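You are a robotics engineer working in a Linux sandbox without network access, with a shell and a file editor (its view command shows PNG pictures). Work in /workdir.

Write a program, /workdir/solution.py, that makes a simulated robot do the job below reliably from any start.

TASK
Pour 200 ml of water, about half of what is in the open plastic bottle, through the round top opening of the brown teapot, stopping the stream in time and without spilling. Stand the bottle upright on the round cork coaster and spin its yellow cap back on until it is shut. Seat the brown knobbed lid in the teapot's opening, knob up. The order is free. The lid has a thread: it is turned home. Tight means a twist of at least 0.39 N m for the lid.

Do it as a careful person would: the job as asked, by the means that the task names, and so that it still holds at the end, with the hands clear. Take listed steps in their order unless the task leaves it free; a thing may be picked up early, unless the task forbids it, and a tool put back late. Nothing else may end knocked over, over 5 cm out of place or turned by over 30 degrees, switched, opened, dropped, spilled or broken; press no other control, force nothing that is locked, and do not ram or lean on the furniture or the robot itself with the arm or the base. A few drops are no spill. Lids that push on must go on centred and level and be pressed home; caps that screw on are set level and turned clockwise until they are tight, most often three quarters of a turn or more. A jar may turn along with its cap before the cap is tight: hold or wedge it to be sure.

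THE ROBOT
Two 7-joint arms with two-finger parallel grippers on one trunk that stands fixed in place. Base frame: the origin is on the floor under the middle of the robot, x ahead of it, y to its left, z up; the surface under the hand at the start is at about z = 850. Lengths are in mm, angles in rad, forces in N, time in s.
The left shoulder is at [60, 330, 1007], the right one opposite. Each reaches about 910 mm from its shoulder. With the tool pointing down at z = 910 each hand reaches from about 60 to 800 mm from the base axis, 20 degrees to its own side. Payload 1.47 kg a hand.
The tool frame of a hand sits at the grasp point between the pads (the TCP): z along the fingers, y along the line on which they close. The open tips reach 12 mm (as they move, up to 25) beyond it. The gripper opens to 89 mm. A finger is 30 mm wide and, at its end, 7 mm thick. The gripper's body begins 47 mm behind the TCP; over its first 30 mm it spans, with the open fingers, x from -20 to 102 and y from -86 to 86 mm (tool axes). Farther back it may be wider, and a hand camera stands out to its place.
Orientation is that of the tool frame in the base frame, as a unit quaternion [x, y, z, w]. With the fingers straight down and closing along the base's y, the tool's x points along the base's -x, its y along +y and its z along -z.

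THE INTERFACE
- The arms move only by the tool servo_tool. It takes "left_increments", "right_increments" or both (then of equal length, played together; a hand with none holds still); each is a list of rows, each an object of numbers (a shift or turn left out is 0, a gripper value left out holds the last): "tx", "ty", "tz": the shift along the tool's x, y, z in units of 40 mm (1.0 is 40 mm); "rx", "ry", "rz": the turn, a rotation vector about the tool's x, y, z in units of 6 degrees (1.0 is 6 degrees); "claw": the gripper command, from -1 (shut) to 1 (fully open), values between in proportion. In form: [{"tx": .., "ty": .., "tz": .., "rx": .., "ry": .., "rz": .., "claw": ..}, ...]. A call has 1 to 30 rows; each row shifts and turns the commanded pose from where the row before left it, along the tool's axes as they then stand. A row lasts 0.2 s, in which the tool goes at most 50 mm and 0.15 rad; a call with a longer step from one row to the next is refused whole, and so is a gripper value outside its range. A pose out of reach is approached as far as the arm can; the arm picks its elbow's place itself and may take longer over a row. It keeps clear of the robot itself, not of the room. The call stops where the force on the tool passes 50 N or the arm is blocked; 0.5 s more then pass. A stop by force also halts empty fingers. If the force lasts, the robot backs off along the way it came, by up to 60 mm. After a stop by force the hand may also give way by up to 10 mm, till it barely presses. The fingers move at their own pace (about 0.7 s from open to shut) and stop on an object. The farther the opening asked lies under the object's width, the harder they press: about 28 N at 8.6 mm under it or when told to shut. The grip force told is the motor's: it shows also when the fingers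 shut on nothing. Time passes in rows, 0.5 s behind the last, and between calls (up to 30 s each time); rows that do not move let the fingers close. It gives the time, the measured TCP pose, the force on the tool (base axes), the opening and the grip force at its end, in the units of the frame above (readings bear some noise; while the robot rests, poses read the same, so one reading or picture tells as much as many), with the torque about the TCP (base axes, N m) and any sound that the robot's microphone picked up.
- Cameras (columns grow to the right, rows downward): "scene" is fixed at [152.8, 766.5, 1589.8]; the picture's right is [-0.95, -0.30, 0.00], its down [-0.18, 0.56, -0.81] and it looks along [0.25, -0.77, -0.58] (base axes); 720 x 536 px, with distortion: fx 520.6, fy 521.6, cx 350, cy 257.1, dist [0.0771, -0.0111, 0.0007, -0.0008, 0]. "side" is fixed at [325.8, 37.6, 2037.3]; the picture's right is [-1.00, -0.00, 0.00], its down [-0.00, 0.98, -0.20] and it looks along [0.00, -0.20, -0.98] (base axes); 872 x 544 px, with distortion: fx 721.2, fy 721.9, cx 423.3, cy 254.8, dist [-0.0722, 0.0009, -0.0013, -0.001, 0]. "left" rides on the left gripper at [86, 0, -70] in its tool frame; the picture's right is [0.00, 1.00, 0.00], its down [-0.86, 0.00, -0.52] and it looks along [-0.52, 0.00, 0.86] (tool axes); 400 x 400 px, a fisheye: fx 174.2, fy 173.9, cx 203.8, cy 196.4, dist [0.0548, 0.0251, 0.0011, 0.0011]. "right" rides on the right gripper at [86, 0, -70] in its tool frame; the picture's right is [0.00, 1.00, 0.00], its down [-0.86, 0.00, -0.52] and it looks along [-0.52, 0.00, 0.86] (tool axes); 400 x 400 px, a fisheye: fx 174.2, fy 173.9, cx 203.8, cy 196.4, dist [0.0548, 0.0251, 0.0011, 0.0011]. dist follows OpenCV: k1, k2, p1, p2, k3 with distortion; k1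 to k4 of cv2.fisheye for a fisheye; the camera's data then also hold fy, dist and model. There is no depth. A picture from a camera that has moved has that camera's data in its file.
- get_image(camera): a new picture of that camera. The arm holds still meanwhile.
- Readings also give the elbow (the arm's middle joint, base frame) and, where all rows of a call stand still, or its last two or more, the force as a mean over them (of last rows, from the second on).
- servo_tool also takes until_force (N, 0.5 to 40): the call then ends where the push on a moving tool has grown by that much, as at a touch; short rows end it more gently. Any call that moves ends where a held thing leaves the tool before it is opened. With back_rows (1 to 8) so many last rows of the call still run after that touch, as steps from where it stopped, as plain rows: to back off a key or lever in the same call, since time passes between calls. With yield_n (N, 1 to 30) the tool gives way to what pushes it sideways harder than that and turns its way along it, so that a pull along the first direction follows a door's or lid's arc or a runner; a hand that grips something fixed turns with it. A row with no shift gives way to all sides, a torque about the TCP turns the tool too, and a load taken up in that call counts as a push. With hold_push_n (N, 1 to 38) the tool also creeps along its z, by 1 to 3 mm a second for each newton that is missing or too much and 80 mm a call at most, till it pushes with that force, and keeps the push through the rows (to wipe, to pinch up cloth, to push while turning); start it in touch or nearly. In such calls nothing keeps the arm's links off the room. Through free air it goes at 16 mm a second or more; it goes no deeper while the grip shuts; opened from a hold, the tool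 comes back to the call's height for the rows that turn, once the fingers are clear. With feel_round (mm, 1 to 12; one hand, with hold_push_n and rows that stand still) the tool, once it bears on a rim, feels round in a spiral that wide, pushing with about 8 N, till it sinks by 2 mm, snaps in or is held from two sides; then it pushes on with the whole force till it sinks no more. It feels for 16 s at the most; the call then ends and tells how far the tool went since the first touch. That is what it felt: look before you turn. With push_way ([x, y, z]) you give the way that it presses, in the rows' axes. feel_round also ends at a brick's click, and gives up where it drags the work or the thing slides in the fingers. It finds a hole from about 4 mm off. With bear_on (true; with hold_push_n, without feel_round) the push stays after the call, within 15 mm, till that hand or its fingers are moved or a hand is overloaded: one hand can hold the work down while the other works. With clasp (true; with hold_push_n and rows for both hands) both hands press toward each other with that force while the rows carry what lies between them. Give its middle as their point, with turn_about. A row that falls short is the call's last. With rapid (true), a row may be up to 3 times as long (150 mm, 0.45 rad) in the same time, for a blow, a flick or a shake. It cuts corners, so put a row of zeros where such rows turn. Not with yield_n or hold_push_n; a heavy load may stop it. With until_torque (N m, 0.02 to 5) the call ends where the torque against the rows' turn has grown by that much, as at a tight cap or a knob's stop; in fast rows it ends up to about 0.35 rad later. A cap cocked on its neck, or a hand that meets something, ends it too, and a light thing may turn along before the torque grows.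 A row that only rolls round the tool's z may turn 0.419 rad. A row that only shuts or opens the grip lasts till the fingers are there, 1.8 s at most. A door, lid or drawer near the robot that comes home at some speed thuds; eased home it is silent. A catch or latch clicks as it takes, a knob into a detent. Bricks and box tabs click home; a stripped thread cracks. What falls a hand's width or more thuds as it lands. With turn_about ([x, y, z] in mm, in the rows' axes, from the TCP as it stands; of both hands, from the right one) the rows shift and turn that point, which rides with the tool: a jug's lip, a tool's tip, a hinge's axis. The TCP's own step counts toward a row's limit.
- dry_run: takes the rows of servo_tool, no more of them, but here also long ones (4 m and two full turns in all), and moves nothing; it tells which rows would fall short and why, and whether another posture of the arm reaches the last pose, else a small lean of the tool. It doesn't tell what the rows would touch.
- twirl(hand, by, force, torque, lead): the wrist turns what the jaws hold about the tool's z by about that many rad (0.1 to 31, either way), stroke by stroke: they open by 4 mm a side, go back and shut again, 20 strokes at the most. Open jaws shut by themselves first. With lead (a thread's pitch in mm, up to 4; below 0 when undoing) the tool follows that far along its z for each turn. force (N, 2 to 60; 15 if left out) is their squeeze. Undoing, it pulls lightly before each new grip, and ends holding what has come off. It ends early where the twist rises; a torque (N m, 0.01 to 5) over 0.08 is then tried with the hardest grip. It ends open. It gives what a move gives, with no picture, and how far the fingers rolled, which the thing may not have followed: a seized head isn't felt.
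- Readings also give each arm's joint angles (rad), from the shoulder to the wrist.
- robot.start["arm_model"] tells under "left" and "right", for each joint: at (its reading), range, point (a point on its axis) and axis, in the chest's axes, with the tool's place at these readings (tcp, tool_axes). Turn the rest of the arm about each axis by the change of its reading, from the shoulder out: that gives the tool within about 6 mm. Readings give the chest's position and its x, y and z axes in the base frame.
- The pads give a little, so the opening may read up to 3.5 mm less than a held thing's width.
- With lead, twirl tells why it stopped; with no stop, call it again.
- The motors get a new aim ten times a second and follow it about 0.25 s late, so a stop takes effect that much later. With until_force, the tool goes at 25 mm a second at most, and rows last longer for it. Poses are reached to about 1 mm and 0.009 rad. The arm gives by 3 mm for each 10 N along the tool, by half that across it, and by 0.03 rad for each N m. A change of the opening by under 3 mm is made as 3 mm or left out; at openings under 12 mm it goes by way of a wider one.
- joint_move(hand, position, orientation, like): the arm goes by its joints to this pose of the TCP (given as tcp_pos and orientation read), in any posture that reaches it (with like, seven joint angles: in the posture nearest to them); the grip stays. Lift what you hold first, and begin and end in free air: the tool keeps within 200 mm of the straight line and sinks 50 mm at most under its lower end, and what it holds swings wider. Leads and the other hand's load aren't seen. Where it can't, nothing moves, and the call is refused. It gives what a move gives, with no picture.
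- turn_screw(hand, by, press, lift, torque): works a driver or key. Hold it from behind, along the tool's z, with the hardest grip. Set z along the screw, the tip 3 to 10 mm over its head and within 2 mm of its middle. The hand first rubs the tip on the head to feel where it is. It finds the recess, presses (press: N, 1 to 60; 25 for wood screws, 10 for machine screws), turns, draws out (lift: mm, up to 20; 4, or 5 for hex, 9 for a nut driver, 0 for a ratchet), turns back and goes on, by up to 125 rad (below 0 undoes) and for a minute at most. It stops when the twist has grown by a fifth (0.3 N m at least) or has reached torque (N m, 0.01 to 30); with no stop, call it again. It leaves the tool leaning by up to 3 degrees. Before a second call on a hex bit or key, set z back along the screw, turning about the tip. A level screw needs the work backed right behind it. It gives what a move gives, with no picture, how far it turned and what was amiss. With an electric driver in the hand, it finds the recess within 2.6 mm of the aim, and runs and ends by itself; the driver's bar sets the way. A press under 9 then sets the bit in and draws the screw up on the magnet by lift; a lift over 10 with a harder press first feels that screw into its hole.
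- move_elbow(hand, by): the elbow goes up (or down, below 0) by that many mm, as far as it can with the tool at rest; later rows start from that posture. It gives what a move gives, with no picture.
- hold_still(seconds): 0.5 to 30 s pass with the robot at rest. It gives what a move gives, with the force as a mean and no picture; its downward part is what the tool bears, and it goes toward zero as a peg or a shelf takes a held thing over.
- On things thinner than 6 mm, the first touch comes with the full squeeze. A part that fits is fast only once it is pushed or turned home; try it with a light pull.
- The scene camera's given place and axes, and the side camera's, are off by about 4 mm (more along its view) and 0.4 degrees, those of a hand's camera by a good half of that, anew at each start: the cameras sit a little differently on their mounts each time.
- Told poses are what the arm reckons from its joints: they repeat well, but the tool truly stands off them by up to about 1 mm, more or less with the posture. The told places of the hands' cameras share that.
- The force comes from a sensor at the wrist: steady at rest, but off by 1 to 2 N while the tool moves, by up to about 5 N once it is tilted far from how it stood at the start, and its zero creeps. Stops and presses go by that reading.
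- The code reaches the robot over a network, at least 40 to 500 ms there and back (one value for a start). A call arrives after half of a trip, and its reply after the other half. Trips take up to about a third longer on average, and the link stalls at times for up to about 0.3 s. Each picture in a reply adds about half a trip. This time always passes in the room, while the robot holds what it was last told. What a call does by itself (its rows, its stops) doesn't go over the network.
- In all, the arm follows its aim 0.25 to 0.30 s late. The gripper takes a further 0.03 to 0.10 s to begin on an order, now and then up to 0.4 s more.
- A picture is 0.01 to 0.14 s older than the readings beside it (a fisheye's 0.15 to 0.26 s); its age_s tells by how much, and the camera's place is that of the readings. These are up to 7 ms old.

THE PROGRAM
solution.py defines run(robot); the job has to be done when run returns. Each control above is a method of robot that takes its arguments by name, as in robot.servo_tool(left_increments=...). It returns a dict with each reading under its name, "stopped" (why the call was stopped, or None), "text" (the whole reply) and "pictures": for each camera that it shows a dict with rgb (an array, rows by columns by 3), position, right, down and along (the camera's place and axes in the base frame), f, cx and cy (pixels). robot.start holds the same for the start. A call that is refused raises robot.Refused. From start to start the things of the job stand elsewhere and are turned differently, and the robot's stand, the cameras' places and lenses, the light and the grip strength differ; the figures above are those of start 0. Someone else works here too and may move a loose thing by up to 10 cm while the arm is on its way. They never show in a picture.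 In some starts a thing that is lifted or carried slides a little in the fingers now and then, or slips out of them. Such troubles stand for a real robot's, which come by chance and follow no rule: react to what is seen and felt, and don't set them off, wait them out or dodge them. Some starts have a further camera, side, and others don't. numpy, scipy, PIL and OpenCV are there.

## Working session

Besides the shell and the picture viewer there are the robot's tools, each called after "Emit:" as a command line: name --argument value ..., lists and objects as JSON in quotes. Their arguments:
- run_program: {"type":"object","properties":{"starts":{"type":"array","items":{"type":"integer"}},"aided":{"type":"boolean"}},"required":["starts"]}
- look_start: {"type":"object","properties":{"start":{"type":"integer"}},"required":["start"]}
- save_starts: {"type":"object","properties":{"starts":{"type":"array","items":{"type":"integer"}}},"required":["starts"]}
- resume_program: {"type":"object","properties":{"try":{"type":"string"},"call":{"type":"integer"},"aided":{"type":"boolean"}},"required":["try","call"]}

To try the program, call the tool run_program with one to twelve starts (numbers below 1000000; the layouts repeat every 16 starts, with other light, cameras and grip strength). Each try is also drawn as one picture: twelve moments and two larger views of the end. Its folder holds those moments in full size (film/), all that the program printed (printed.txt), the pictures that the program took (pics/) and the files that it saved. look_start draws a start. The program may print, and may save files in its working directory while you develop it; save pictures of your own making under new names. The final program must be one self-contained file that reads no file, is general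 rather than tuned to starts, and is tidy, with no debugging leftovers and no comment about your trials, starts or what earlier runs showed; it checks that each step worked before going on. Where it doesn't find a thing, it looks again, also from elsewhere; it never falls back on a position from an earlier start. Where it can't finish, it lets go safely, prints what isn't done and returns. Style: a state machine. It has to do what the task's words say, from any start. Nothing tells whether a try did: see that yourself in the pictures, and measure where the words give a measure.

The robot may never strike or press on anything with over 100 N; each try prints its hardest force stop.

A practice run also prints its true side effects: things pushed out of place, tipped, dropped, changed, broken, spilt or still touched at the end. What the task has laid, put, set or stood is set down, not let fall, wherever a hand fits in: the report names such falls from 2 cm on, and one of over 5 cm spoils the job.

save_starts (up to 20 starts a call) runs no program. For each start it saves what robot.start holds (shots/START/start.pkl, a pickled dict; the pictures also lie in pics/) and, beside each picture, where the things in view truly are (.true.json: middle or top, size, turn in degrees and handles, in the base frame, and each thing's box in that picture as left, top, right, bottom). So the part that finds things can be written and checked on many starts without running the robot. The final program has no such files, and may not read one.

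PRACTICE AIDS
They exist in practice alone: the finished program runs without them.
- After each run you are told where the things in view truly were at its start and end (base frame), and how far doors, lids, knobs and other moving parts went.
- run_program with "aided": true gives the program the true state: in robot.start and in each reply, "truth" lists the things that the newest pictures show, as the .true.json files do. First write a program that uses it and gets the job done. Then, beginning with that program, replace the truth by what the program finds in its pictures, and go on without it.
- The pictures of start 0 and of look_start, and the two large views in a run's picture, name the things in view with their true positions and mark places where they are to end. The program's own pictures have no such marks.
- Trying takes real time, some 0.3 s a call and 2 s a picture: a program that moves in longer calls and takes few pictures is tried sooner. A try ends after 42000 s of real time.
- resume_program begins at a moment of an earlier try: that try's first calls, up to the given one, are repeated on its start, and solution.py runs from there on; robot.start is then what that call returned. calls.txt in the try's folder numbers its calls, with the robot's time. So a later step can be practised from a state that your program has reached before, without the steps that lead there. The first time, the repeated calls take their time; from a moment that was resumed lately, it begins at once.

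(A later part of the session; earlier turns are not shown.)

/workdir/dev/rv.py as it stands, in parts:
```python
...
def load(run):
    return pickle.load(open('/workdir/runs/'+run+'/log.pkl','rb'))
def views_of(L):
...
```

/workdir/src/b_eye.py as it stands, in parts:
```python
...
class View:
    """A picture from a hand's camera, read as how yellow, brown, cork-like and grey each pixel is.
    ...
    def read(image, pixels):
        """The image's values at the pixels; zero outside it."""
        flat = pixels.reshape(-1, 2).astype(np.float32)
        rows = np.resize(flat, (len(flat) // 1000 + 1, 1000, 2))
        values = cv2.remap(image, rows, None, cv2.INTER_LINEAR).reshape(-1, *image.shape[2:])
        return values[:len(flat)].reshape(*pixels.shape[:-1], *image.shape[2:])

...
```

```bash
cd /workdir && cat src/d_plan.py src/e_hands.py
```

```text
# -------------------------------------------------------------------------------- planning

STAND_OFF = 75.0                # the open fingers are clear of the bottle this far back
CARRY = RIM + GRIP_HEIGHT + 35  # the held bottle clears the teapot
LOOK_TILT, DRY_TILT, LAST_TILT = 55.0, 64.0, 98.0       # degrees
YAWS = np.radians(np.arange(-180, 180, 15.0))
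PARKS = {"left": ((330, 545), np.pi / 2), "right": ((330, -545), -np.pi / 2)}

BOTTLE_BALLS = np.array([[30, 34], [65, 34], [100, 34], [135, 32], [170, 22], [200, 18.0]])     # height, radius
SPOUT_BALLS = ((-90, 65, 38), (85, 60, 24), (105, 85, 18), (120, 105, 16))      # outward, height, radius
PINCHED_BALLS = {"lid": [[0, 0, 22, 43.0]], "cap": [[0, 0, 20, 17.0]]}


class Planner:
    """Knows where the things are, and finds ways for the arms among them."""

    def __init__(self, robot):
        self.rig = Rig(robot)
        self.at = {}
        self.spout = 0.0
        self.held = dict.fromkeys(OTHER)
        self.grip_height = GRIP_HEIGHT
        self.done = dict.fromkeys(("pour", "stand", "lid", "cap"), False)
        self.setbacks = dict.fromkeys(self.done, 0)
        self.goal = "pour"
        self.random = np.random.default_rng(0)

    def bottle_foot(self):
        on_coaster = "coaster" in self.at and distance(self.at["bottle"], self.at["coaster"]) < COASTER_RADIUS
        return TABLE + COASTER_HEIGHT * on_coaster

    def teapot_balls(self):
        xy = self.at["teapot"]
        balls = [[*xy, TABLE + 55, 72]] + [[*(xy + 28 * way[:2]), RIM - 19, 22] for way in ROUND[::6]]
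        balls += [[*(xy + out * heading(self.spout)[:2]), TABLE + up, radius] for out, up, radius in SPOUT_BALLS]
        return balls + [[*xy, RIM + 10, 20]] * self.done["lid"]

    def room(self, hand, floor=CLUTTER - 15, ignoring=None, bottle_in_hand=False):
        """The surroundings of one arm as they stand now."""
        things = [[0, 0, 0, 1.0]]
        load = PINCHED_BALLS.get(self.held[hand])
        if "teapot" in self.at and ignoring != "teapot":
            things.extend(self.teapot_balls())
        if bottle_in_hand or hand == "right" and self.held[hand] == "bottle":
            centres = [[GRIP_DEPTH, 0, height - self.grip_height] for height in BOTTLE_BALLS[:, 0]] @ SIDEWAYS
            load = np.column_stack([centres, BOTTLE_BALLS[:, 1]])
        elif "bottle" in self.at and ignoring != "bottle":
            things.extend([*self.at["bottle"], TABLE + height + 3, radius] for height, radius in BOTTLE_BALLS)
        return Room(np.array(things), self.rig.balls(OTHER[hand]), floor, load)

    def whim(self, count):
        """Random costs that grow with the setbacks, so that a new attempt takes another way."""
        return self.random.uniform(0, 0.5 * self.setbacks[self.goal], count)

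    def choose(self, hand, route, room, liking=0.0, sequel=None):
        """Of a route's variants, the easiest one to follow from where the hand is, and its number."""
        route = np.stack(np.broadcast_arrays(*route))
        joints = np.tile(self.rig.joints(hand), (route.shape[1], 1))
        ends, cost = self.rig.arms[hand].follow(joints, [self.rig.aim[hand], *route], self.rig.stance[hand], room)
        cost += liking + self.whim(len(cost)) + 0.04 * np.abs(route[:2, :, 3] - self.rig.aim[hand][3]).max(0)
        best = np.argsort(cost)[:24]
        best = best[np.isfinite(cost[best])]
        if not len(best):
            raise NoWay(hand)
        if sequel:
            best = best[np.argsort(cost[best] + np.minimum(sequel(ends[best], route[-1, best]), 50))]
        return route[:, best[0]], best[0]

    def swing_to(self, hand, stance, route, room, liking=0.0, sequel=None):
        """Of a route's variants choose the easiest, and bring the empty hand to its first pose."""
        self.rise(hand)
        arm, joints = self.rig.arms[hand], self.rig.joints(hand)
        route = np.stack(np.broadcast_arrays(*route))
        starts, which = arm.postures(joints, route[0], stance, room)
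        if not len(starts):
            raise NoWay(hand)
        ends, cost = arm.follow(starts, route[:, which], stance, room)
        cost += arm.swing_strain(joints, starts, self.room(hand)) + (liking + self.whim(route.shape[1]))[which]
        best = np.argsort(cost)
        best = best[np.isfinite(cost[best])]
        if sequel and len(best):
            best = best[np.sort(np.concatenate([np.flatnonzero(which[best] == k)[:3] for k in set(which)]))][:48]
            best = best[np.argsort(cost[best] + np.minimum(sequel(ends[best], route[-1, which[best]]), 50))]
        for k in best[:8]:
            if self.rig.swing(hand, route[0, which[k]], stance, starts[k]):
                return route[:, which[k]]
        raise NoWay(hand)

    def drawn_in(self, hand, xy, shifts):
        """The place, moved toward the hand's shoulder by each of the shifts."""
        inward = self.rig.arms[hand].point[1, :2] - xy
        return xy + shifts[:, None] * inward / np.linalg.norm(inward)

    def rise(self, hand):
        """Up and clear of the things, shifting toward or from the shoulder where the arm needs that."""
        aim = self.rig.aim[hand]
        if aim[2] > HIGH - 65:
            return
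        straight, height, shift, turn = variants([25, 0], [HIGH, HIGH - 60], [0, 60, 130, 200, -60, -130], [0, -0.5, 0.5])
        xy = self.drawn_in(hand, aim[:2], shift)
        route = [pose(aim[:2], np.maximum(aim[2] + straight, CLUTTER + 25), aim[3]), pose(xy, height, aim[3] + turn)]
        try:
            route, _ = self.choose(hand, route, self.room(hand, floor=TABLE - 30),
                                   (HIGH - height) / 100 - straight / 25 + np.abs(shift) / 300 + np.abs(turn) / 3)
        except NoWay:
            route = [pose(aim[:2], HIGH - 60, aim[3])]
        self.rig.move(hand, *route)

    def perch(self, hand, xy, yaw):
        """Bring a hand high over a place, pointing down; an empty one has its camera on the yaw's side."""
        aim = self.rig.aim[hand]
        if aim[2] == PERCH and distance(aim, xy) < 80:
            return
        self.rise(hand)
        turns = self.rig.aim[hand][3] + YAWS if self.held[hand] else yaw + np.radians([-30, 0, 30])
        dx, dy, yaws = variants([-70, 0, 70], [-25, 25], turns)
        route = [pose(xy + np.column_stack([dx, dy]), PERCH, yaws)]
        if self.held[hand]:
            self.rig.move(hand, *self.choose(hand, route, self.room(hand))[0])
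        else:
            work = [[x, y, TABLE + 230, 110] for x in (220, 380) for y in range(-400, 401, 160)]
            self.swing_to(hand, DOWN, route, self.room(hand), sequel=self.cost_of_crowding(hand, work))

    def park(self, hand):
        """Out to the hand's own side, its camera looking in over the work."""
        self.perch(hand, *PARKS[hand])

    def pour_pose(self, way, degrees):
        """The hand's pose that keeps the tilted bottle's lip just over the teapot's opening.

        The way is the hand's yaw, the side that it rolls to, and a lift that clears the spout.
        """
        yaw, side, lift = way
        tilt, toward = np.radians(degrees), (side * heading(yaw - np.pi / 2).T[:2]).T
        length = BOTTLE_HEIGHT - self.grip_height
        lip_out = length * np.sin(tilt) + LIP_RADIUS * np.cos(tilt)
        lip_up = length * np.cos(tilt) - LIP_RADIUS * np.sin(tilt)
        clear = np.interp(degrees, [55, 64, 72, 85, 100], [100, 68, 48, 30, 24])
        clear = clear + lift * np.interp(degrees, [64, 85, 92], [1, 0.5, 0])
        return pose(self.at["teapot"] - (lip_out + 12) * toward, RIM + clear - lip_up, yaw, side * tilt, -GRIP_DEPTH)

    def pour_route(self, way):
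        """Carry the bottle near the teapot, lean it to look past it, pour, and stand it up again."""
        leaning = self.pour_pose(way, LOOK_TILT)
        xy, yaw, roll = leaning[..., :2], leaning[..., 3], leaning[..., 4]
        tilts = [self.pour_pose(way, degrees) for degrees in (DRY_TILT, 72, 85, LAST_TILT - 3)]
        return [pose(xy, CARRY, yaw, 0, -80), pose(xy, CARRY, yaw, roll, -80), pose(xy, CARRY - 30, yaw, roll),
                *tilts, tilts[0], pose(xy, CARRY, yaw, roll), pose(xy, CARRY, yaw)]

    def stand_route(self, xy, foot, yaw):
        """Carry the bottle to a place, lower it and draw back."""
        home = foot + self.grip_height
        return [pose(xy, CARRY, yaw, 0, -GRIP_DEPTH), pose(xy, home, yaw, 0, -GRIP_DEPTH),
                pose(xy, home, yaw, 0, -STAND_OFF), pose(xy, CARRY, yaw, 0, -STAND_OFF)]

    def cost_of_standing(self, joints, poses):
        k, turn = variants(np.arange(len(joints)), np.radians(np.arange(-150, 151, 30)))
        route = self.stand_route(self.at.get("coaster", self.at["bottle"]), TABLE, poses[k, 3] + turn)
        room = self.room("right", bottle_in_hand=True)
        _, cost = self.rig.arms["right"].follow(joints[k], [poses[k], *route], SIDEWAYS, room)
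        return (cost + 0.04 * np.abs(turn)).reshape(len(joints), -1).min(1)

    def cost_of_pouring(self, joints, poses):
        k, turn, side, lift = variants(np.arange(len(joints)), np.radians(np.arange(-140, 141, 20)), [-1, 1], [0, 36])
        route = self.pour_route((poses[k, 3] + turn, side, lift))
        room = self.room("right", floor=TABLE + 42, bottle_in_hand=True)
        ends, cost = self.rig.arms["right"].follow(joints[k], [poses[k], *route], SIDEWAYS, room)
        cost = (cost + 0.04 * np.abs(turn) + lift / 40).reshape(len(joints), -1)
        best = np.arange(len(joints)) * cost.shape[1] + cost.argmin(1)
        return cost.min(1) + np.minimum(self.cost_of_standing(ends[best], route[-1][best]), 20)

    def cost_of_crowding(self, hand, space):
        """A cost for how near an arm's links come to a space (balls) that the other arm needs."""
        def cost(joints, _):
            centres, radii = self.rig.arms[hand].balls(joints)
            return 2 * np.maximum(0, 1 - least_gap(centres[:, 2:13], radii[2:13], np.array(space)) / 100) ** 2
        return cost


# -------------------------------------------------------------------------------- handling

DOSE = 200.0                    # ml
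THINGS = "teapot", "bottle", "lid", "coaster", "cap"
SQUEEZE = {"bottle": 52.5, "lid": 0, "cap": 0}          # openings asked for; the bottle's wall is thin
WIDTHS = {"bottle": (53.5, 66), "lid": (14, 25), "cap": (26, 36)}


class Handler(Planner):
    """The small acts that the steps of the job are made of."""

    def __init__(self, robot):
        super().__init__(robot)
        self.eye = Eye(self.rig)
        self.missing = set(THINGS)
        self.taken_from = {}
        self.poured = 0.0

    def look(self, hand):
        return self.eye.look(hand, self.held[hand])

    def neck(self, ring):
        """The shape that the bottle's neck is known by."""
        return "cap on the bottle" if self.done["cap"] else ring

    def lose(self, name):
        self.missing.add(name)
        raise Setback("the %s is not where it was" % name)

    def confirm(self, view, name, leeway, shape=None, foot=TABLE, play=0.0):
        """Make sure that a thing is within the leeway of its known place; where the view has it."""
        place, match = view.find(shape or name, self.at[name], leeway + 10, foot, play)
        if match < SHAPES[shape or name].enough or distance(place, self.at[name]) > leeway:
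            self.lose(name)
        return place[:2]

    def centre_on(self, hand, name, looks, shape=None, foot=TABLE):
        """Find a thing's middle from two opposite sides, so that the camera's own error cancels."""
        views, places = [], []
        for look in looks:
            self.rig.move(hand, look)
            views.append(self.look(hand))
            if name == self.held[OTHER[hand]]:
                places.append(views[-1].find(shape, self.at[name], 9, foot)[0][:2])
            else:
                places.append(self.confirm(views[-1], name, 25, shape, foot))
        if distance(*places) > 22:
            self.lose(name)
        self.at[name] = np.mean(places, axis=0)
        return views

    def grip(self, hand, name):
        self.rig.jaws(hand, SQUEEZE[name])
        self.held[hand], self.taken_from[hand] = name, self.rig.aim[hand]
        self.check_grip(hand)

    def has_grip(self, hand):
        narrowest, widest = WIDTHS[self.held[hand]]
        return narrowest < self.rig.gap(hand) < widest

    def check_grip(self, hand):
        if not self.has_grip(hand):
            raise Setback("the %s is not in the fingers as it should be" % self.held[hand])

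    def check_bottle(self):
        """Make sure that the bottle is still held and note how far it has slid; the view of it."""
        self.check_grip("right")
        view = self.look("right")
        self.grip_height = self.eye.height_of_grip(view, self.neck("ring from the side")) or self.grip_height
        return view

    def let_go(self, hand):
        """Open the fingers and draw them off: back from the bottle, up from what was pinched."""
        aim = self.rig.aim[hand]
        sideways = self.rig.stance[hand] is SIDEWAYS
        self.rig.jaws(hand, 89 if sideways else 60)
        self.held[hand] = None
        if sideways:
            self.grip_height = GRIP_HEIGHT
            self.rig.move(hand, pose(aim[:2], aim[2], aim[3], 0, GRIP_DEPTH - STAND_OFF), step=15)
        else:
            self.rig.move(hand, pose(aim[:2], aim[2] + 35, aim[3]), step=10)

    def grasp_bottle(self, lifting, sequel):
        """Close the right hand round the standing bottle, from the side."""
        rig, xy, foot = self.rig, self.at["bottle"], self.bottle_foot()
        height = foot + GRIP_HEIGHT
        rig.jaws("right", 89)
        yaw, far = variants(YAWS, [35] if lifting else [35, 110])
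        route = [pose(xy, HIGH - 20, yaw, 0, -STAND_OFF - far), pose(xy, height + 100, yaw, 0, -STAND_OFF - 20),
                 pose(xy, height, yaw, 0, -STAND_OFF), pose(xy, height, yaw, 0, -GRIP_DEPTH)]
        route += [pose(xy, CARRY, yaw, 0, -GRIP_DEPTH)] * lifting
        route = self.swing_to("right", SIDEWAYS, route, self.room("right", ignoring="bottle"), far / 400, sequel)
        yaw = route[0, 3]
        for waypoint in route[1:3]:
            self.at["bottle"] = self.confirm(self.look("right"), "bottle", 22, self.neck("ring from aslant"), foot)
            rig.move("right", waypoint + [*(self.at["bottle"] - xy), 0, 0, 0], step=20)
        stand_off, across = rig.aim["right"], heading(yaw + np.pi / 2)[:2]
        try:
            for back in (40, GRIP_DEPTH, GRIP_DEPTH):
                seen = self.confirm(self.look("right"), "bottle", 25, self.neck("ring from the side"), foot, 3)
                self.at["bottle"] = self.at["bottle"] + across * (across @ (seen - self.at["bottle"]))
                rig.move("right", pose(self.at["bottle"], height, yaw, 0, -back), step=15)
        except Setback:
            rig.move("right", stand_off, step=15)
            raise
        self.grip("right", "bottle")

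    def carry_bottle(self, xy, foot):
        """Bring the held bottle upright over a place."""
        yaws = self.rig.aim["right"][3] + np.radians(np.arange(-170, 171, 10))
        route, _ = self.choose("right", self.stand_route(xy, foot, yaws), self.room("right"))
        self.rig.move("right", route[0], step=25)
        self.check_bottle()

    def lower_bottle(self, foot):
        """Set the bottle down straight under where it is held, by touch, and let go of it."""
        aim = self.rig.aim["right"]
        if aim[2] > foot + self.grip_height + 25:
            self.rig.move("right", pose(aim[:2], foot + self.grip_height + 25, aim[3]), step=20)
        self.check_bottle()
        lowest = foot + self.grip_height - 15
        if self.rig.touch_down("right", lowest, 4) < lowest + 1:
            raise Setback("the bottle finds nothing to stand on")
        self.at["bottle"] = aim[:2] + GRIP_DEPTH * heading(aim[3])[:2]
        self.let_go("right")

    def pinch(self, hand, name):
        """Pick a small round thing off the table, from above."""
        rig, xy, height = self.rig, self.at[name], TABLE + PINCH_HEIGHTS[name]
        rig.jaws(hand, 60)
        yaw, half_turn, look = variants(YAWS[::2], [-np.pi, np.pi], [TABLE + 120, TABLE + 250])
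        last = yaw + half_turn
        route = [pose(xy, HIGH, yaw), pose(xy, look, yaw), pose(xy, look, last), pose(xy, height, last), pose(xy, HIGH, last)]
        route = self.swing_to(hand, DOWN, route, self.room(hand, floor=TABLE - 30), (look - TABLE) / 150)
        self.centre_on(hand, name, route[1:3])
        xy, yaw = self.at[name], route[-1, 3]
        rig.move(hand, pose(xy, height + 30, yaw))
        self.confirm(self.look(hand), name, 11)
        if rig.touch_down(hand, height + 1, 8, step=4) > height + 4:
            raise Setback("something is in the way of the fingers")
        rig.settle(hand, pose(xy, height, yaw))
        self.confirm(self.look(hand), name, 11)
        self.grip(hand, name)
        rig.move(hand, pose(xy, height + 15, yaw), step=8)
        self.check_grip(hand)

    def hold_over(self, hand, target, top, aside, shape=None, foot=TABLE):
        """Carry the pinched thing to just over the top of its target, lined up on the target's middle."""
        rig, xy, resting = self.rig, self.at[target], top + PINCH_HEIGHTS[self.held[hand]]
        self.rise(hand)
        turn, half_turn, above, shift = variants(np.radians(np.arange(-300, 301, 20)), [-np.pi, np.pi], [40, 0], [0, 50])
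        near, yaw = self.drawn_in(hand, xy, shift), rig.aim[hand][3] + turn
        last = yaw + half_turn
        route = [pose(near, resting + 45 + above, yaw, 0, -aside), pose(near, resting + 45, yaw, 0, -aside),
                 pose(near, resting + 45, last, 0, -aside), pose(xy, resting + 20, last), pose(xy, resting - 10, last)]
        route, _ = self.choose(hand, route, self.room(hand, ignoring=target), (40 - above) / 100 + shift / 40)
        rig.move(hand, route[0])
        self.check_grip(hand)
        self.centre_on(hand, target, route[1:3], shape, foot)
        rig.move(hand, pose(self.at[target], resting + 20, route[-1, 3]))
        rig.settle(hand, pose(self.at[target], resting + 10, route[-1, 3]))
        self.check_grip(hand)
        return resting

    def put_back(self, hand):
        """Set what the hand holds down where it was taken."""
        rig, aim, home = self.rig, self.rig.aim[hand], self.taken_from[hand]
        if self.held[hand] == "bottle":
            if distance(aim, home) > 15:
                rig.move(hand, pose(aim[:2], CARRY, aim[3]), step=15)
                self.carry_bottle(self.at["bottle"], home[2] - GRIP_HEIGHT)
            self.lower_bottle(home[2] - GRIP_HEIGHT)
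        else:
            self.rise(hand)
            turn, height = variants(YAWS, [HIGH, HIGH - 60])
            route = [pose(home[:2], z, rig.aim[hand][3] + turn) for z in (height, home[2] + 15)]
            rig.move(hand, *self.choose(hand, route, self.room(hand, floor=TABLE - 30))[0])
            rig.touch_down(hand, home[2] - 8, 3)
            self.let_go(hand)

    def tip(self, way, gauge, *tilts):
        stopped = self.rig.glide("right", [self.pour_pose(way, degrees) for degrees in tilts])
        tilt = np.degrees(np.arccos((self.rig.turn("right") @ SIDEWAYS[2])[2]))
        gauge.note_tilt(self.rig.now["clock"] - 0.15 - 0.2 * len(tilts), tilt)
        if stopped:
            raise Setback(stopped)

    def weigh_at_rest(self, way, gauge):
        """Several weighings with a nudge between them, which evens out the sensor's shifts."""
        for nudge in (1, 0) * 4:
            self.tip(way, gauge, DRY_TILT - nudge)
            gauge.note_load(*self.rig.weigh("right", 0.5))

    def stream(self, way, gauge, amount):
        """Tilt step by step, weighing in between, till the amount is out; then cut the stream."""
        tilt = max(DRY_TILT + 8, gauge.tilt_for(gauge.poured()) if gauge.poured() > 20 else 0)
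        try:
            self.tip(way, gauge, *np.linspace(DRY_TILT, tilt, 8)[1:])
            began = stepped = gauge.clock
            while gauge.poured(1.3) < amount:
                if gauge.clock - began > 150:
                    raise Setback("the water does not come")
                step = min(gauge.tilt_for(amount + 9) - gauge.tilt, 3, LAST_TILT - tilt)
                if step > 0.3 and gauge.clock - stepped > 5:
                    self.confirm(self.check_bottle(), "teapot", 22, "side of the teapot")
                    tilt = gauge.tilt + step
                    self.tip(way, gauge, tilt)
                    stepped = gauge.clock
                gauge.note_load(*self.rig.weigh("right", 0.5))
        finally:
            self.tip(way, gauge, *np.linspace(tilt, DRY_TILT, 7)[1:])

    def dose(self, way):
        """Pour what is still missing, and weigh the bottle before and after."""
        gauge, before = Gauge(self.rig.now["clock"], DRY_TILT), self.poured
        try:
            self.weigh_at_rest(way, gauge)
            for _ in range(3):
                if before + gauge.poured() < DOSE - 7:
                    self.stream(way, gauge, DOSE - before)
                    self.weigh_at_rest(way, gauge)
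        finally:
            self.poured = before + gauge.poured()

    def check_lid(self, home):
        """Feel with the parted fingertips for the lid's dome, which stands higher unless the lid is seated.

        They end round the knob and well over the dome, which they would catch on in turning.
        """
        self.rig.jaws("right", 30)
        dome = self.rig.touch_down("right", home - 10, 3)
        self.rig.move("right", pose(self.rig.aim["right"][:2], dome + 6.5, self.rig.aim["right"][3]))
        if not home - 9 < dome < home + 0.5:
            self.rig.jaws("right", SQUEEZE["lid"])
            raise Setback("the lid does not sit in the opening")

    def cap_is_caught(self):
        """Nudge the cap to and fro along the pads: once it is over the neck, the neck holds it back."""
        rig, pushes = self.rig, []
        aim, at_rest = rig.aim["left"], np.array(rig.now["left_force"])
        for way in heading(aim[3] + np.array([0, np.pi])):
            rig.glide("left", [aim, pose(aim[:2] + 5 * way[:2], aim[2], aim[3])])
            pushes.append(way @ (at_rest - rig.now["left_force"]))
            rig.glide("left", [aim])
        return min(pushes) > 1 and sum(pushes) > 4
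```

```bash
cd /workdir && cat src/f_job.py
```

```text
# ------------------------------------------------------------------------------------- job

TWIST = 0.5                     # N m, safely over the 0.39 that counts as tight
THREAD_PITCH = 3.0
LID_SINK, CAP_SINK = 10.0, 6.4  # how far each drops past the rim when it is centred
ATTEMPTS = 5

# For each goal: the state that begins it, the things that it needs, and its wording.
GOALS = {"pour": ("study_teapot", {"bottle", "teapot"}, "200 ml poured into the teapot"),
         "stand": ("take_bottle", {"bottle", "coaster"}, "the bottle stood on the coaster"),
         "lid": ("take_lid", {"lid", "teapot"}, "the lid seated in the teapot"),
         "cap": ("take_cap", {"cap", "bottle"}, "the cap screwed onto the bottle")}
LOOKOUTS = (("left", *PARKS["left"]), ("right", (400, -120), np.pi), ("right", *PARKS["right"]),
            ("left", (380, 180), np.pi))


class Job(Handler):
    """The state machine. Each state does one step, checks it and names the next state."""

    def run(self):
        state = "survey"
        while state != "finish":
            try:
                state = getattr(self, state)()
            except Setback as setback:
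                print("%s: %s" % (state, setback))
                self.setbacks[self.goal] += 1
                state = "recover" if self.setbacks[self.goal] < ATTEMPTS + 3 else "finish"
        print("poured about %.0f ml" % self.poured)
        for goal, (_, _, wording) in GOALS.items():
            if not self.done[goal]:
                print("NOT DONE:", wording)

    def next_goal(self):
        for goal, (state, things, _) in GOALS.items():
            if not self.done[goal] and self.setbacks[goal] < ATTEMPTS and not things & self.missing:
                self.goal = goal
                return state
        return "finish"

    def still_on_coaster(self, views):
        """Against the cork the bottle hardly stands out, so there any sign of it will do."""
        foot = self.bottle_foot()
        return foot > TABLE and any(view.shows(part, self.at["bottle"], 12, foot)
                                    for view in views for part in ("bottle", self.neck("ring from aslant")))

    def pick_out(self, views, rivalry):
        """Note the places of the missing things that stand out from their rivals in the views."""
        if "bottle" in self.missing and "bottle" in self.at and self.still_on_coaster(views):
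            self.missing.remove("bottle")
        for name in (name for name in THINGS if name in self.missing):
            if name == "cap" and "bottle" not in self.missing:
                for view in views:
                    view.hide_neck(self.at["bottle"])
            teapot = None if "teapot" in self.missing else self.at["teapot"]
            xy, matches, rival = search(views, name, teapot, self.at.get(name))
            if matches and rival < rivalry:
                self.at[name] = xy
                self.missing.remove(name)

    def survey(self):
        """Look from more and more places till the missing things are found; from more after setbacks."""
        views = [self.look(hand) for hand in OTHER]
        for count, (hand, xy, yaw) in enumerate(LOOKOUTS, 1):
            try:
                self.perch(hand, xy, yaw)
            except NoWay:
                continue
            views.append(self.look(hand))
            if count >= self.setbacks[self.goal]:
                self.pick_out(views, 0.72)
            if not self.missing:
                break
        self.pick_out(views, 1.0)
        for name in sorted(self.missing):
            print("survey: the %s is not to be found" % name)
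        return self.next_goal()

    def study_teapot(self):
        """Look into the teapot from two sides, for its middle and the way that its spout points."""
        xy = self.at["teapot"]
        self.park("left")
        self.rig.jaws("right", 89)
        yaw, half_turn, shift = variants(YAWS[::2], [-np.pi, np.pi], [0, 70])
        near = self.drawn_in("right", xy, shift)
        route = [pose(self.drawn_in("right", xy, 2.5 * shift), HIGH, yaw),
                 pose(near, RIM + 100, yaw, 0, -50), pose(near, RIM + 100, yaw + half_turn, 0, -50)]
        route = self.swing_to("right", DOWN, route, self.room("right"), shift / 140)
        views = self.centre_on("right", "teapot", route[1:])
        self.spout = np.argmax(sum(view.spout_votes(self.at["teapot"]) for view in views)) * 2 * np.pi / len(ROUND)
        return "take_bottle"

    def take_bottle(self):
        self.park("left")
        self.grasp_bottle(True, self.cost_of_pouring if self.goal == "pour" else self.cost_of_standing)
        aim = self.rig.aim["right"]
        self.rig.move("right", pose(aim[:2], aim[2] + 12, aim[3]), step=5)
        self.check_grip("right")
        self.rig.move("right", pose(aim[:2], CARRY, aim[3]), step=20)
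        self.check_bottle()
        return "pour" if self.goal == "pour" else "stand_bottle"

    def pour(self):
        rig = self.rig
        turn, side, lift = variants(np.radians(np.arange(-170, 171, 10)), [-1, 1], [0, 36])
        ways = np.array([rig.aim["right"][3] + turn, side, lift])
        route, k = self.choose("right", self.pour_route(ways), self.room("right", floor=TABLE + 42), lift / 40,
                               self.cost_of_standing)
        way = ways[:, k]
        try:
            rig.move("right", *route[:2], step=22)
            self.confirm(self.check_bottle(), "teapot", 20)
            rig.move("right", *self.pour_route(way)[2:4], step=15)
            self.confirm(self.check_bottle(), "teapot", 20, "side of the teapot")
            self.dose(way)
            self.done["pour"] = True
        finally:
            aim = rig.aim["right"]
            rig.move("right", pose(aim[:2], CARRY, aim[3], np.clip(aim[4], *np.radians([-LOOK_TILT, LOOK_TILT]))),
                     pose(aim[:2], CARRY, aim[3]), step=22)
        self.goal = "stand"
        return "recover" if "coaster" in self.missing else "stand_bottle"

    def stand_bottle(self):
        for _ in range(3):
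            self.carry_bottle(self.at["coaster"], TABLE + COASTER_HEIGHT)
            place, match = self.look("left").find("coaster", self.at["coaster"], 120, TABLE)
            if match < SHAPES["coaster"].enough or distance(place, self.at["coaster"]) < 15:
                break
            self.at["coaster"] = place[:2]
        self.lower_bottle(TABLE + COASTER_HEIGHT)
        self.check_standing()
        return self.next_goal()

    def check_standing(self):
        """From just behind the bottle, see that it stands upright, with the coaster evenly round it."""
        self.done["stand"] = False
        view = self.look("right")
        self.confirm(view, "bottle", 25, self.neck("ring from the side"), TABLE + COASTER_HEIGHT, 3)
        if distance(self.confirm(view, "coaster", 20, "coaster under the bottle"), self.at["bottle"]) > 18:
            raise Setback("the bottle is not in the middle of the coaster")
        self.done["stand"] = True
        self.rise("right")

    def take_lid(self):
        self.park("left")
        self.pinch("right", "lid")
        return "seat_lid"

    def seat_lid(self):
        """Lower the lid into the opening and turn it till it is tight or plainly turns free."""
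        home = self.hold_over("right", "teapot", RIM, 55) - LID_SINK
        self.confirm(self.look("right"), "teapot", 14, "side of the teapot")
        if self.rig.touch_down("right", home - 8, 4) < home - 7:
            raise Setback("the lid finds nothing to rest on")
        self.check_lid(home)
        self.rig.work("right", "twirl", hand="right", by=7, force=12, torque=TWIST)
        self.check_lid(home)
        self.done["lid"] = True
        self.let_go("right")
        self.rise("right")
        return self.next_goal()

    def take_cap(self):
        self.park("right")
        self.pinch("left", "cap")
        return "steady_bottle"

    def steady_bottle(self):
        """The cap waits high beside the bottle, or farther off, while the right hand takes hold."""
        top, shoulder = np.append(self.at["bottle"], TABLE + 470), self.rig.arms["left"].point[1] + [0, 0, 200]
        crowding = self.cost_of_crowding("right", [[*point, 120] for point in np.linspace(top, shoulder, 4)])
        try:
            self.perch("left", self.at["bottle"] + [30, 170], None)
            self.grasp_bottle(False, crowding)
        except NoWay:
            self.park("left")
            self.grasp_bottle(False, crowding)
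        return "set_cap"

    def set_cap(self):
        """Feel the cap onto the neck; the fingers open only once it has dropped over the lip."""
        rig, foot = self.rig, self.bottle_foot()
        resting = self.hold_over("left", "bottle", foot + BOTTLE_HEIGHT, 15, "ring from above", foot)
        touch = rig.touch_down("left", resting - 16, 4)
        if touch < resting - 14:
            raise Setback("the cap finds nothing to rest on")
        if touch > resting - 4 or not self.cap_is_caught():
            rig.work("left", "servo_tool", left_increments=[{}] * 3, hold_push_n=9, feel_round=5)
            if rig.place("left")[2] > touch - 3.5 or not self.cap_is_caught():
                raise Setback("the cap does not find the neck")
        self.check_grip("left")
        aim = rig.aim["left"]
        rig.jaws("left", 40)
        rig.settle("left", pose(aim[:2], resting - CAP_SINK + 1, aim[3]))
        return "turn_cap"

    def turn_cap(self):
        """Turn till the twist says tight. A cap that binds early is cocked, and is undone again."""
        turned = 0.0
        for _ in range(2):
            reply = self.rig.work("left", "twirl", hand="left", by=15, force=20, torque=TWIST, lead=THREAD_PITCH)
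            turned += reply["fingers rolled"]
            if reply["stopped"]:
                break
        if turned < 3 or "rose to the torque" not in (reply["stopped"] or ""):
            self.rig.work("left", "twirl", hand="left", by=-10, force=20, torque=2 * TWIST, lead=-THREAD_PITCH)
            raise Setback("the cap does not turn home: %s" % reply["stopped"])
        self.done["cap"] = True
        self.let_go("left")
        self.park("left")
        self.let_go("right")
        return "check_cap"

    def check_cap(self):
        self.done["cap"] = self.look("right").shows("cap on the bottle", self.at["bottle"], 30, self.bottle_foot(), 3)
        if not self.done["cap"]:
            self.lose("cap")
        if self.done["stand"]:
            self.goal = "stand"
            self.check_standing()
        self.rise("right")
        return self.next_goal()

    def recover(self):
        """Set down what the hands hold and draw them clear; what they have lost is looked for anew."""
        for hand in OTHER:
            if self.held[hand] and not self.has_grip(hand):
                self.missing.add(self.held[hand])
                self.let_go(hand)
        self.park("left")
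        if self.held["right"]:
            self.put_back("right")
        self.rise("right")
        if self.held["left"]:
            self.park("right")
            self.put_back("left")
            self.rise("left")
        return "survey"


def run(robot):
    Job(robot).run()
```

```bash
cd /workdir && ls runs | tail -30 && cat dev/rv.py dev/q9.py dev/logwrap.py dev/x7.py dev/pics.py dev/sub.py && du -sh runs && df -h . | tail -1
```

```text
017_start102
017_start103
017_start104
017_start105
017_start106
017_start107
017_start108
017_start109
017_start110
017_start111
018_start1
018_start2
018_start3
018_start4
018_start5
018_start6
018_start7
018_start8
019_start2
020_start2
021_start2
022_start2
023_start10
023_start11
023_start12
023_start13
023_start14
023_start15
023_start7
023_start9
# replay views from a log
import pickle,numpy as np,glob,sys
exec(''.join(open(f).read() for f in sorted(glob.glob('/workdir/src/*.py'))))
class FakeRig(Rig):
    def __init__(s): s.now={}
def load(run):
    return pickle.load(open('/workdir/runs/'+run+'/log.pkl','rb'))
def views_of(L):
    rig=FakeRig(); eye=Eye(rig); out={}
    for e in L:
        if e['name']=='get_image':
            h=e['args']['camera']; rig.now=e['now']; g=rig.gap(h); held=None
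            if e['now'][h+'_gripper_force']>3: held='lid' if g<25 else 'cap' if g<36 else 'bottle'
            v=eye.view(h,e['reply']['pictures'][h],held); v.who=e['who']; v.hand=h; v.now=e['now']; out[e['n']]=v
    return out
exec(open('/workdir/dev/rv.py').read())
ims=[]
for run in sys.argv[1:]:
    V=views_of(load(run)); rig=FakeRig(); o=[]
    for n,v in V.items():
        if 'check_bottle' not in v.who: continue
        rig.now=v.now; level=SIDEWAYS@rig.turn('right').T; u=copy.copy(v); u.origin,u.axes=level@(v.origin-rig.place('right')),v.axes@level.T
        p,m=u.find('ring from the side',[12,0],25,-115,35); o.append('%d:(%.0f %.0f %.0f) %.2f'%(n,*p,m))
        if run=='023_start10': im=v.picture['rgb'].copy(); cv2.putText(im,str(n),(5,15),0,.5,(255,255,255)); ims.append(im)
    print(run,' '.join(o))
if ims:
    ims=[ims[i] for i in (0,1,2,4,6,8,9,10)]
    cv2.imwrite('v/a.png',np.vstack([np.hstack(ims[i:i+4]) for i in (0,4)])[...,::-1])

# ---- development wrapper
import pickle as _pickle, sys as _sys, time as _time, traceback as _tb
class Logged:
    def __init__(s,robot):
        s.r=robot; s.start=robot.start; s.Refused=robot.Refused; s.truth={}; s.log=[]; s.tag=''; s.n=0; s.t0=_time.time(); s.last=dict(robot.start)
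        s.note(robot.start); s.log.append(dict(n=0,name='start',args={},tag='start',who='start',reply=robot.start))
    def note(s,rep):
        for t in rep.get('truth') or []: s.truth[t['name']]=t
    def __getattr__(s,name):
        f=getattr(s.r,name)
        def call(**kw):
            who=[fr.name for fr in _tb.extract_stack() if fr.filename.endswith('solution.py') and fr.name not in ('run','call','<module>','glide')]
            try: rep=f(**kw)
            except s.Refused as e:
                s.n+=1; print('  REFUSED',name,who,e); raise
            s.n+=1; s.note(rep); s.last.update(rep)
            s.log.append(dict(n=s.n,name=name,args=kw,tag=s.tag,who='/'.join(who),reply=rep,now={k:v for k,v in s.last.items() if k not in('pictures','text','truth','arm_model')},truth=dict(s.truth))); s.tag=''
            if rep.get('stopped') and 'as much as was asked' not in rep['stopped'] and 'torque asked for' not in rep['stopped'] and 'it sank and bears' not in rep['stopped']: print('  STOP',s.n,'/'.join(who),rep['stopped'][:150])
            if 'heard' in rep: print('  HEARD',s.n,'/'.join(who),rep['heard'])
            return rep
        return call
def run(robot):
    r=Logged(robot)
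    try: MAIN(r)
    finally: _pickle.dump(r.log,open('log.pkl','wb'))
def MAIN(r): Job(r).run()
# whole job, noting each fit
_fits=[]
_of=View.find
def _find(s,name,near,reach,foot,play=0.0):
    p,m=_of(s,name,near,reach,foot,play)
    who=[fr.name for fr in _tb.extract_stack() if fr.filename.endswith('solution.py') and fr.name not in ('run','MAIN','_find','<module>','confirm')]
    if 'search' not in who: _fits.append((_R[0].n,'/'.join(who),name,p.round(1).tolist(),round(float(m),2),round(distance(p,near),1)))
    return p,m
View.find=_find
_os=search
def search(views,name,*a):
    o=_os(views,name,*a); _fits.append((_R[0].n,'search %d views'%len(views),name,o[0].round(1).tolist(),round(float(o[1]),2),round(float(o[2]),2))); return o
_R=[]
def MAIN(r):
    _R.append(r); j=Job(r)
    try: j.run()
    finally:
        open('fits.txt','w').write('\n'.join(' '.join(map(str,f)) for f in _fits))
        print('at',{k:v.round().tolist() for k,v in j.at.items()},'spout %.0f'%np.degrees(j.spout),'rolled',[e['reply'].get('fingers rolled') for e in r.log if e['name']=='twirl'],'t %.0f'%r.last['clock'])
# pics.py RUN n n n ... -> v/a.png  (logged pictures by call number)
import pickle,sys,numpy as np,cv2
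L=pickle.load(open('/workdir/runs/'+sys.argv[1]+'/log.pkl','rb')); ns=[int(a) for a in sys.argv[2:]]
ims=[]
for e in L:
    if e['n'] in ns and e['name']=='get_image':
        c=e['args']['camera']; im=e['reply']['pictures'][c]['rgb'].copy()
        im=cv2.resize(im,(500,500)); cv2.putText(im,'%d %s %s'%(e['n'],c,e['who'].replace('MAIN/','')[:30]),(5,15),0,0.5,(255,255,255),1); ims.append(im)
while len(ims)%3: ims.append(ims[0]*0)
cv2.imwrite('/workdir/v/a.png',np.vstack([np.hstack(ims[i:i+3]) for i in range(0,len(ims),3)])[...,::-1])
def sub(f,*pairs):
    s=open('/workdir/'+f).read()
    for a,b in pairs:
        assert s.count(a)==1,(f,a,s.count(a)); s=s.replace(a,b)
    open('/workdir/'+f,'w').write(s)
1.5G	runs
/dev/vda        252G  3.3G   78G   5% /
```

```bash
cd /workdir && cat > dev/q10.py <<'E'
# cache the held-bottle views of runs
exec(open('/workdir/dev/rv.py').read())
import os
out=[]
for run in sorted(os.listdir('runs')):
    if run[:3] not in ('016','018','023'): continue
    L=load(run); V=views_of(L)
    for n,v in V.items():
        if 'check_bottle' in v.who or ('grasp_bottle' in v.who):
            out.append(dict(run=run,n=n,who=v.who,picture=v.picture,tint=v.tint,now=v.now))
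pickle.dump(out,open('dev/held.pkl','wb')); print(len(out))
E
python3 dev/q10.py && cat > dev/q11.py <<'E'
exec(open('/workdir/dev/rv.py').read())
H=pickle.load(open('dev/held.pkl','rb'))
rows=[]
for run in sys.argv[1:]:
    hs=[h for h in H if h['run']==run and 'check_bottle' in h['who']]
    idx=np.unique(np.linspace(0,len(hs)-1,7).round().astype(int))
    a=[];b=[]
    for i in idx:
        h=hs[i]; v=View(h['picture'],h['tint'])
        im=h['picture']['rgb'][10:130,115:295].copy(); cv2.putText(im,'%s %d'%(run[-7:],h['n']),(2,115),0,.4,(255,255,255)); a.append(im)
        b.append(np.repeat((v.colours['yellow'][10:130,115:295,None]*255).astype(np.uint8),3,2))
    while len(a)<7: a.append(a[0]*0); b.append(b[0]*0)
    rows+= [np.hstack(a),np.hstack(b)]
cv2.imwrite('v/a.png',np.vstack(rows)[...,::-1])
E
python3 dev/q11.py 023_start10 023_start7 023_start12 018_start3
```

```text
418
```

View /workdir/v/a.png

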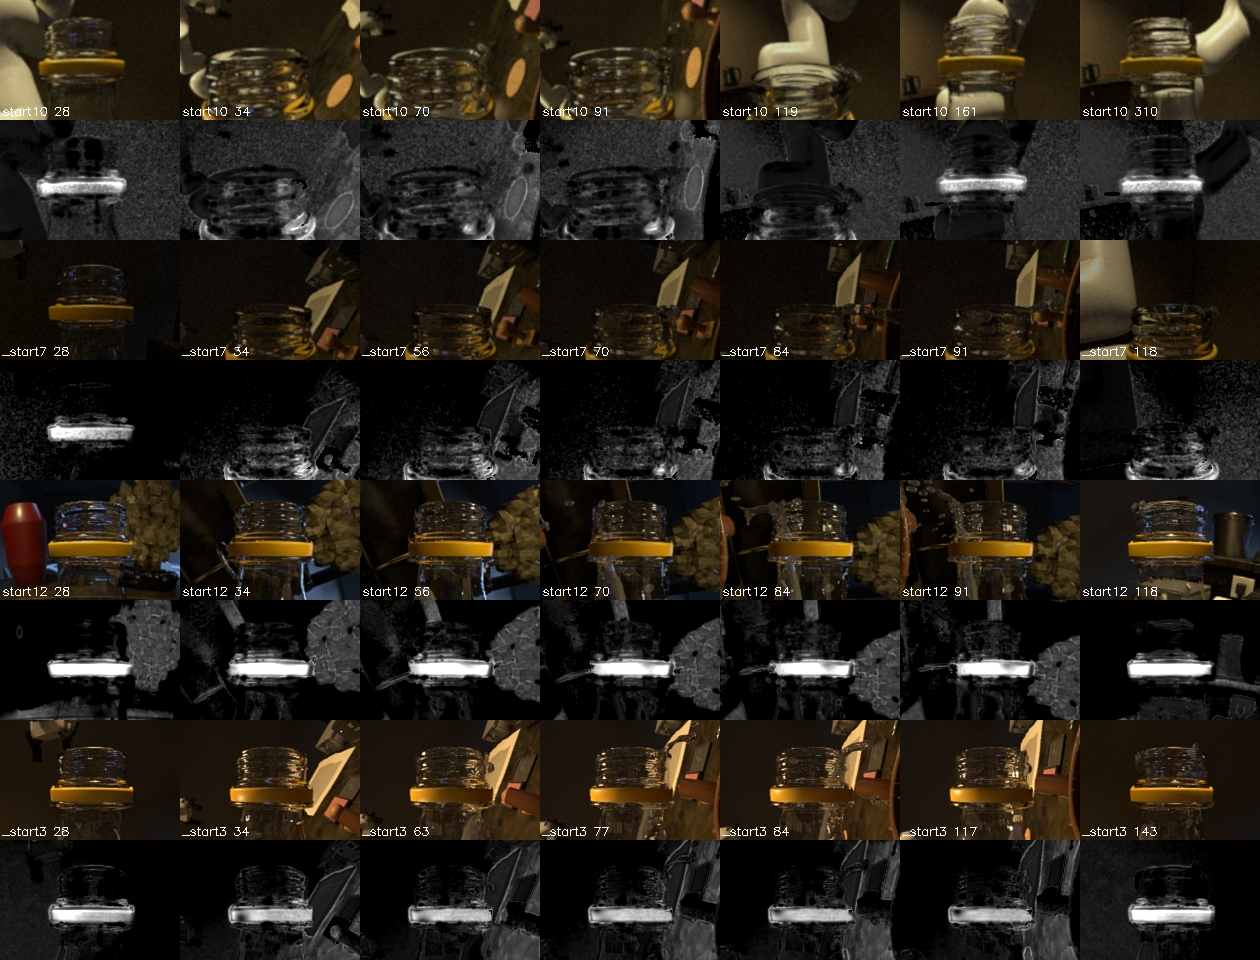

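```bash
cd /workdir && sed -i 's/\[10:130,115:295/[50:170,115:295/g' dev/q11.py && python3 dev/q11.py 023_start10 023_start7 018_start7 018_start2 && python3 dev/q9.py 018_start7 018_start2 018_start4 016_start0 023_start11 | cut -c1-900
```

```text
018_start7 58:(12 -0 -108) 0.90 61:(29 5 -121) 0.77 64:(32 5 -121) 0.78 86:(37 -4 -123) 0.79 93:(37 -4 -123) 0.80 100:(21 2 -120) 0.80 107:(22 2 -120) 0.81 114:(27 4 -121) 0.80 121:(28 5 -121) 0.77 150:(1 -1 -117) 0.74 153:(1 -1 -117) 0.76
018_start2 28:(13 -1 -104) 0.91 31:(18 -3 -104) 0.86 34:(20 -3 -104) 0.87 56:(21 -3 -104) 0.86 63:(13 1 -104) 0.86 70:(10 -0 -105) 0.90 77:(10 -0 -104) 0.90 84:(10 0 -104) 0.89 91:(10 1 -104) 0.87 121:(10 0 -104) 0.92 124:(10 1 -104) 0.92 229:(11 -0 -105) 0.92
018_start4 35:(10 2 -103) 0.88 38:(29 -2 -103) 0.89 41:(11 2 -103) 0.85 63:(11 2 -104) 0.88 70:(9 2 -105) 0.89 77:(8 2 -105) 0.90 84:(8 2 -105) 0.89 91:(31 1 -104) 0.85 98:(27 0 -104) 0.87 121:(8 1 -104) 0.91 124:(10 2 -105) 0.92
016_start0 28:(10 2 -105) 0.92 31:(10 3 -105) 0.93 34:(9 3 -105) 0.93 55:(6 3 -105) 0.91 62:(9 4 -105) 0.90 69:(10 4 -105) 0.89 75:(12 5 -105) 0.88 81:(10 4 -105) 0.89 87:(13 5 -105) 0.90 113:(8 2 -106) 0.92 116:(9 3 -105) 0.93
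023_start11 28:(22 -0 -109) 0.91 31:(16 1 -109) 0.90 34:(15 1 -109) 0.91 56:(14 1 -109) 0.91 63:(14 1 -109) 0.90 70:(14 0 -109) 0.90 77:(14 1 -109) 0.90 84:(16 1 -109) 0.89 91:(14 0 -109) 0.88 116:(17 -0 -111) 0.92 119:(18 -1 -111) 0.93 207:(20 -0 -109) 0.91
```

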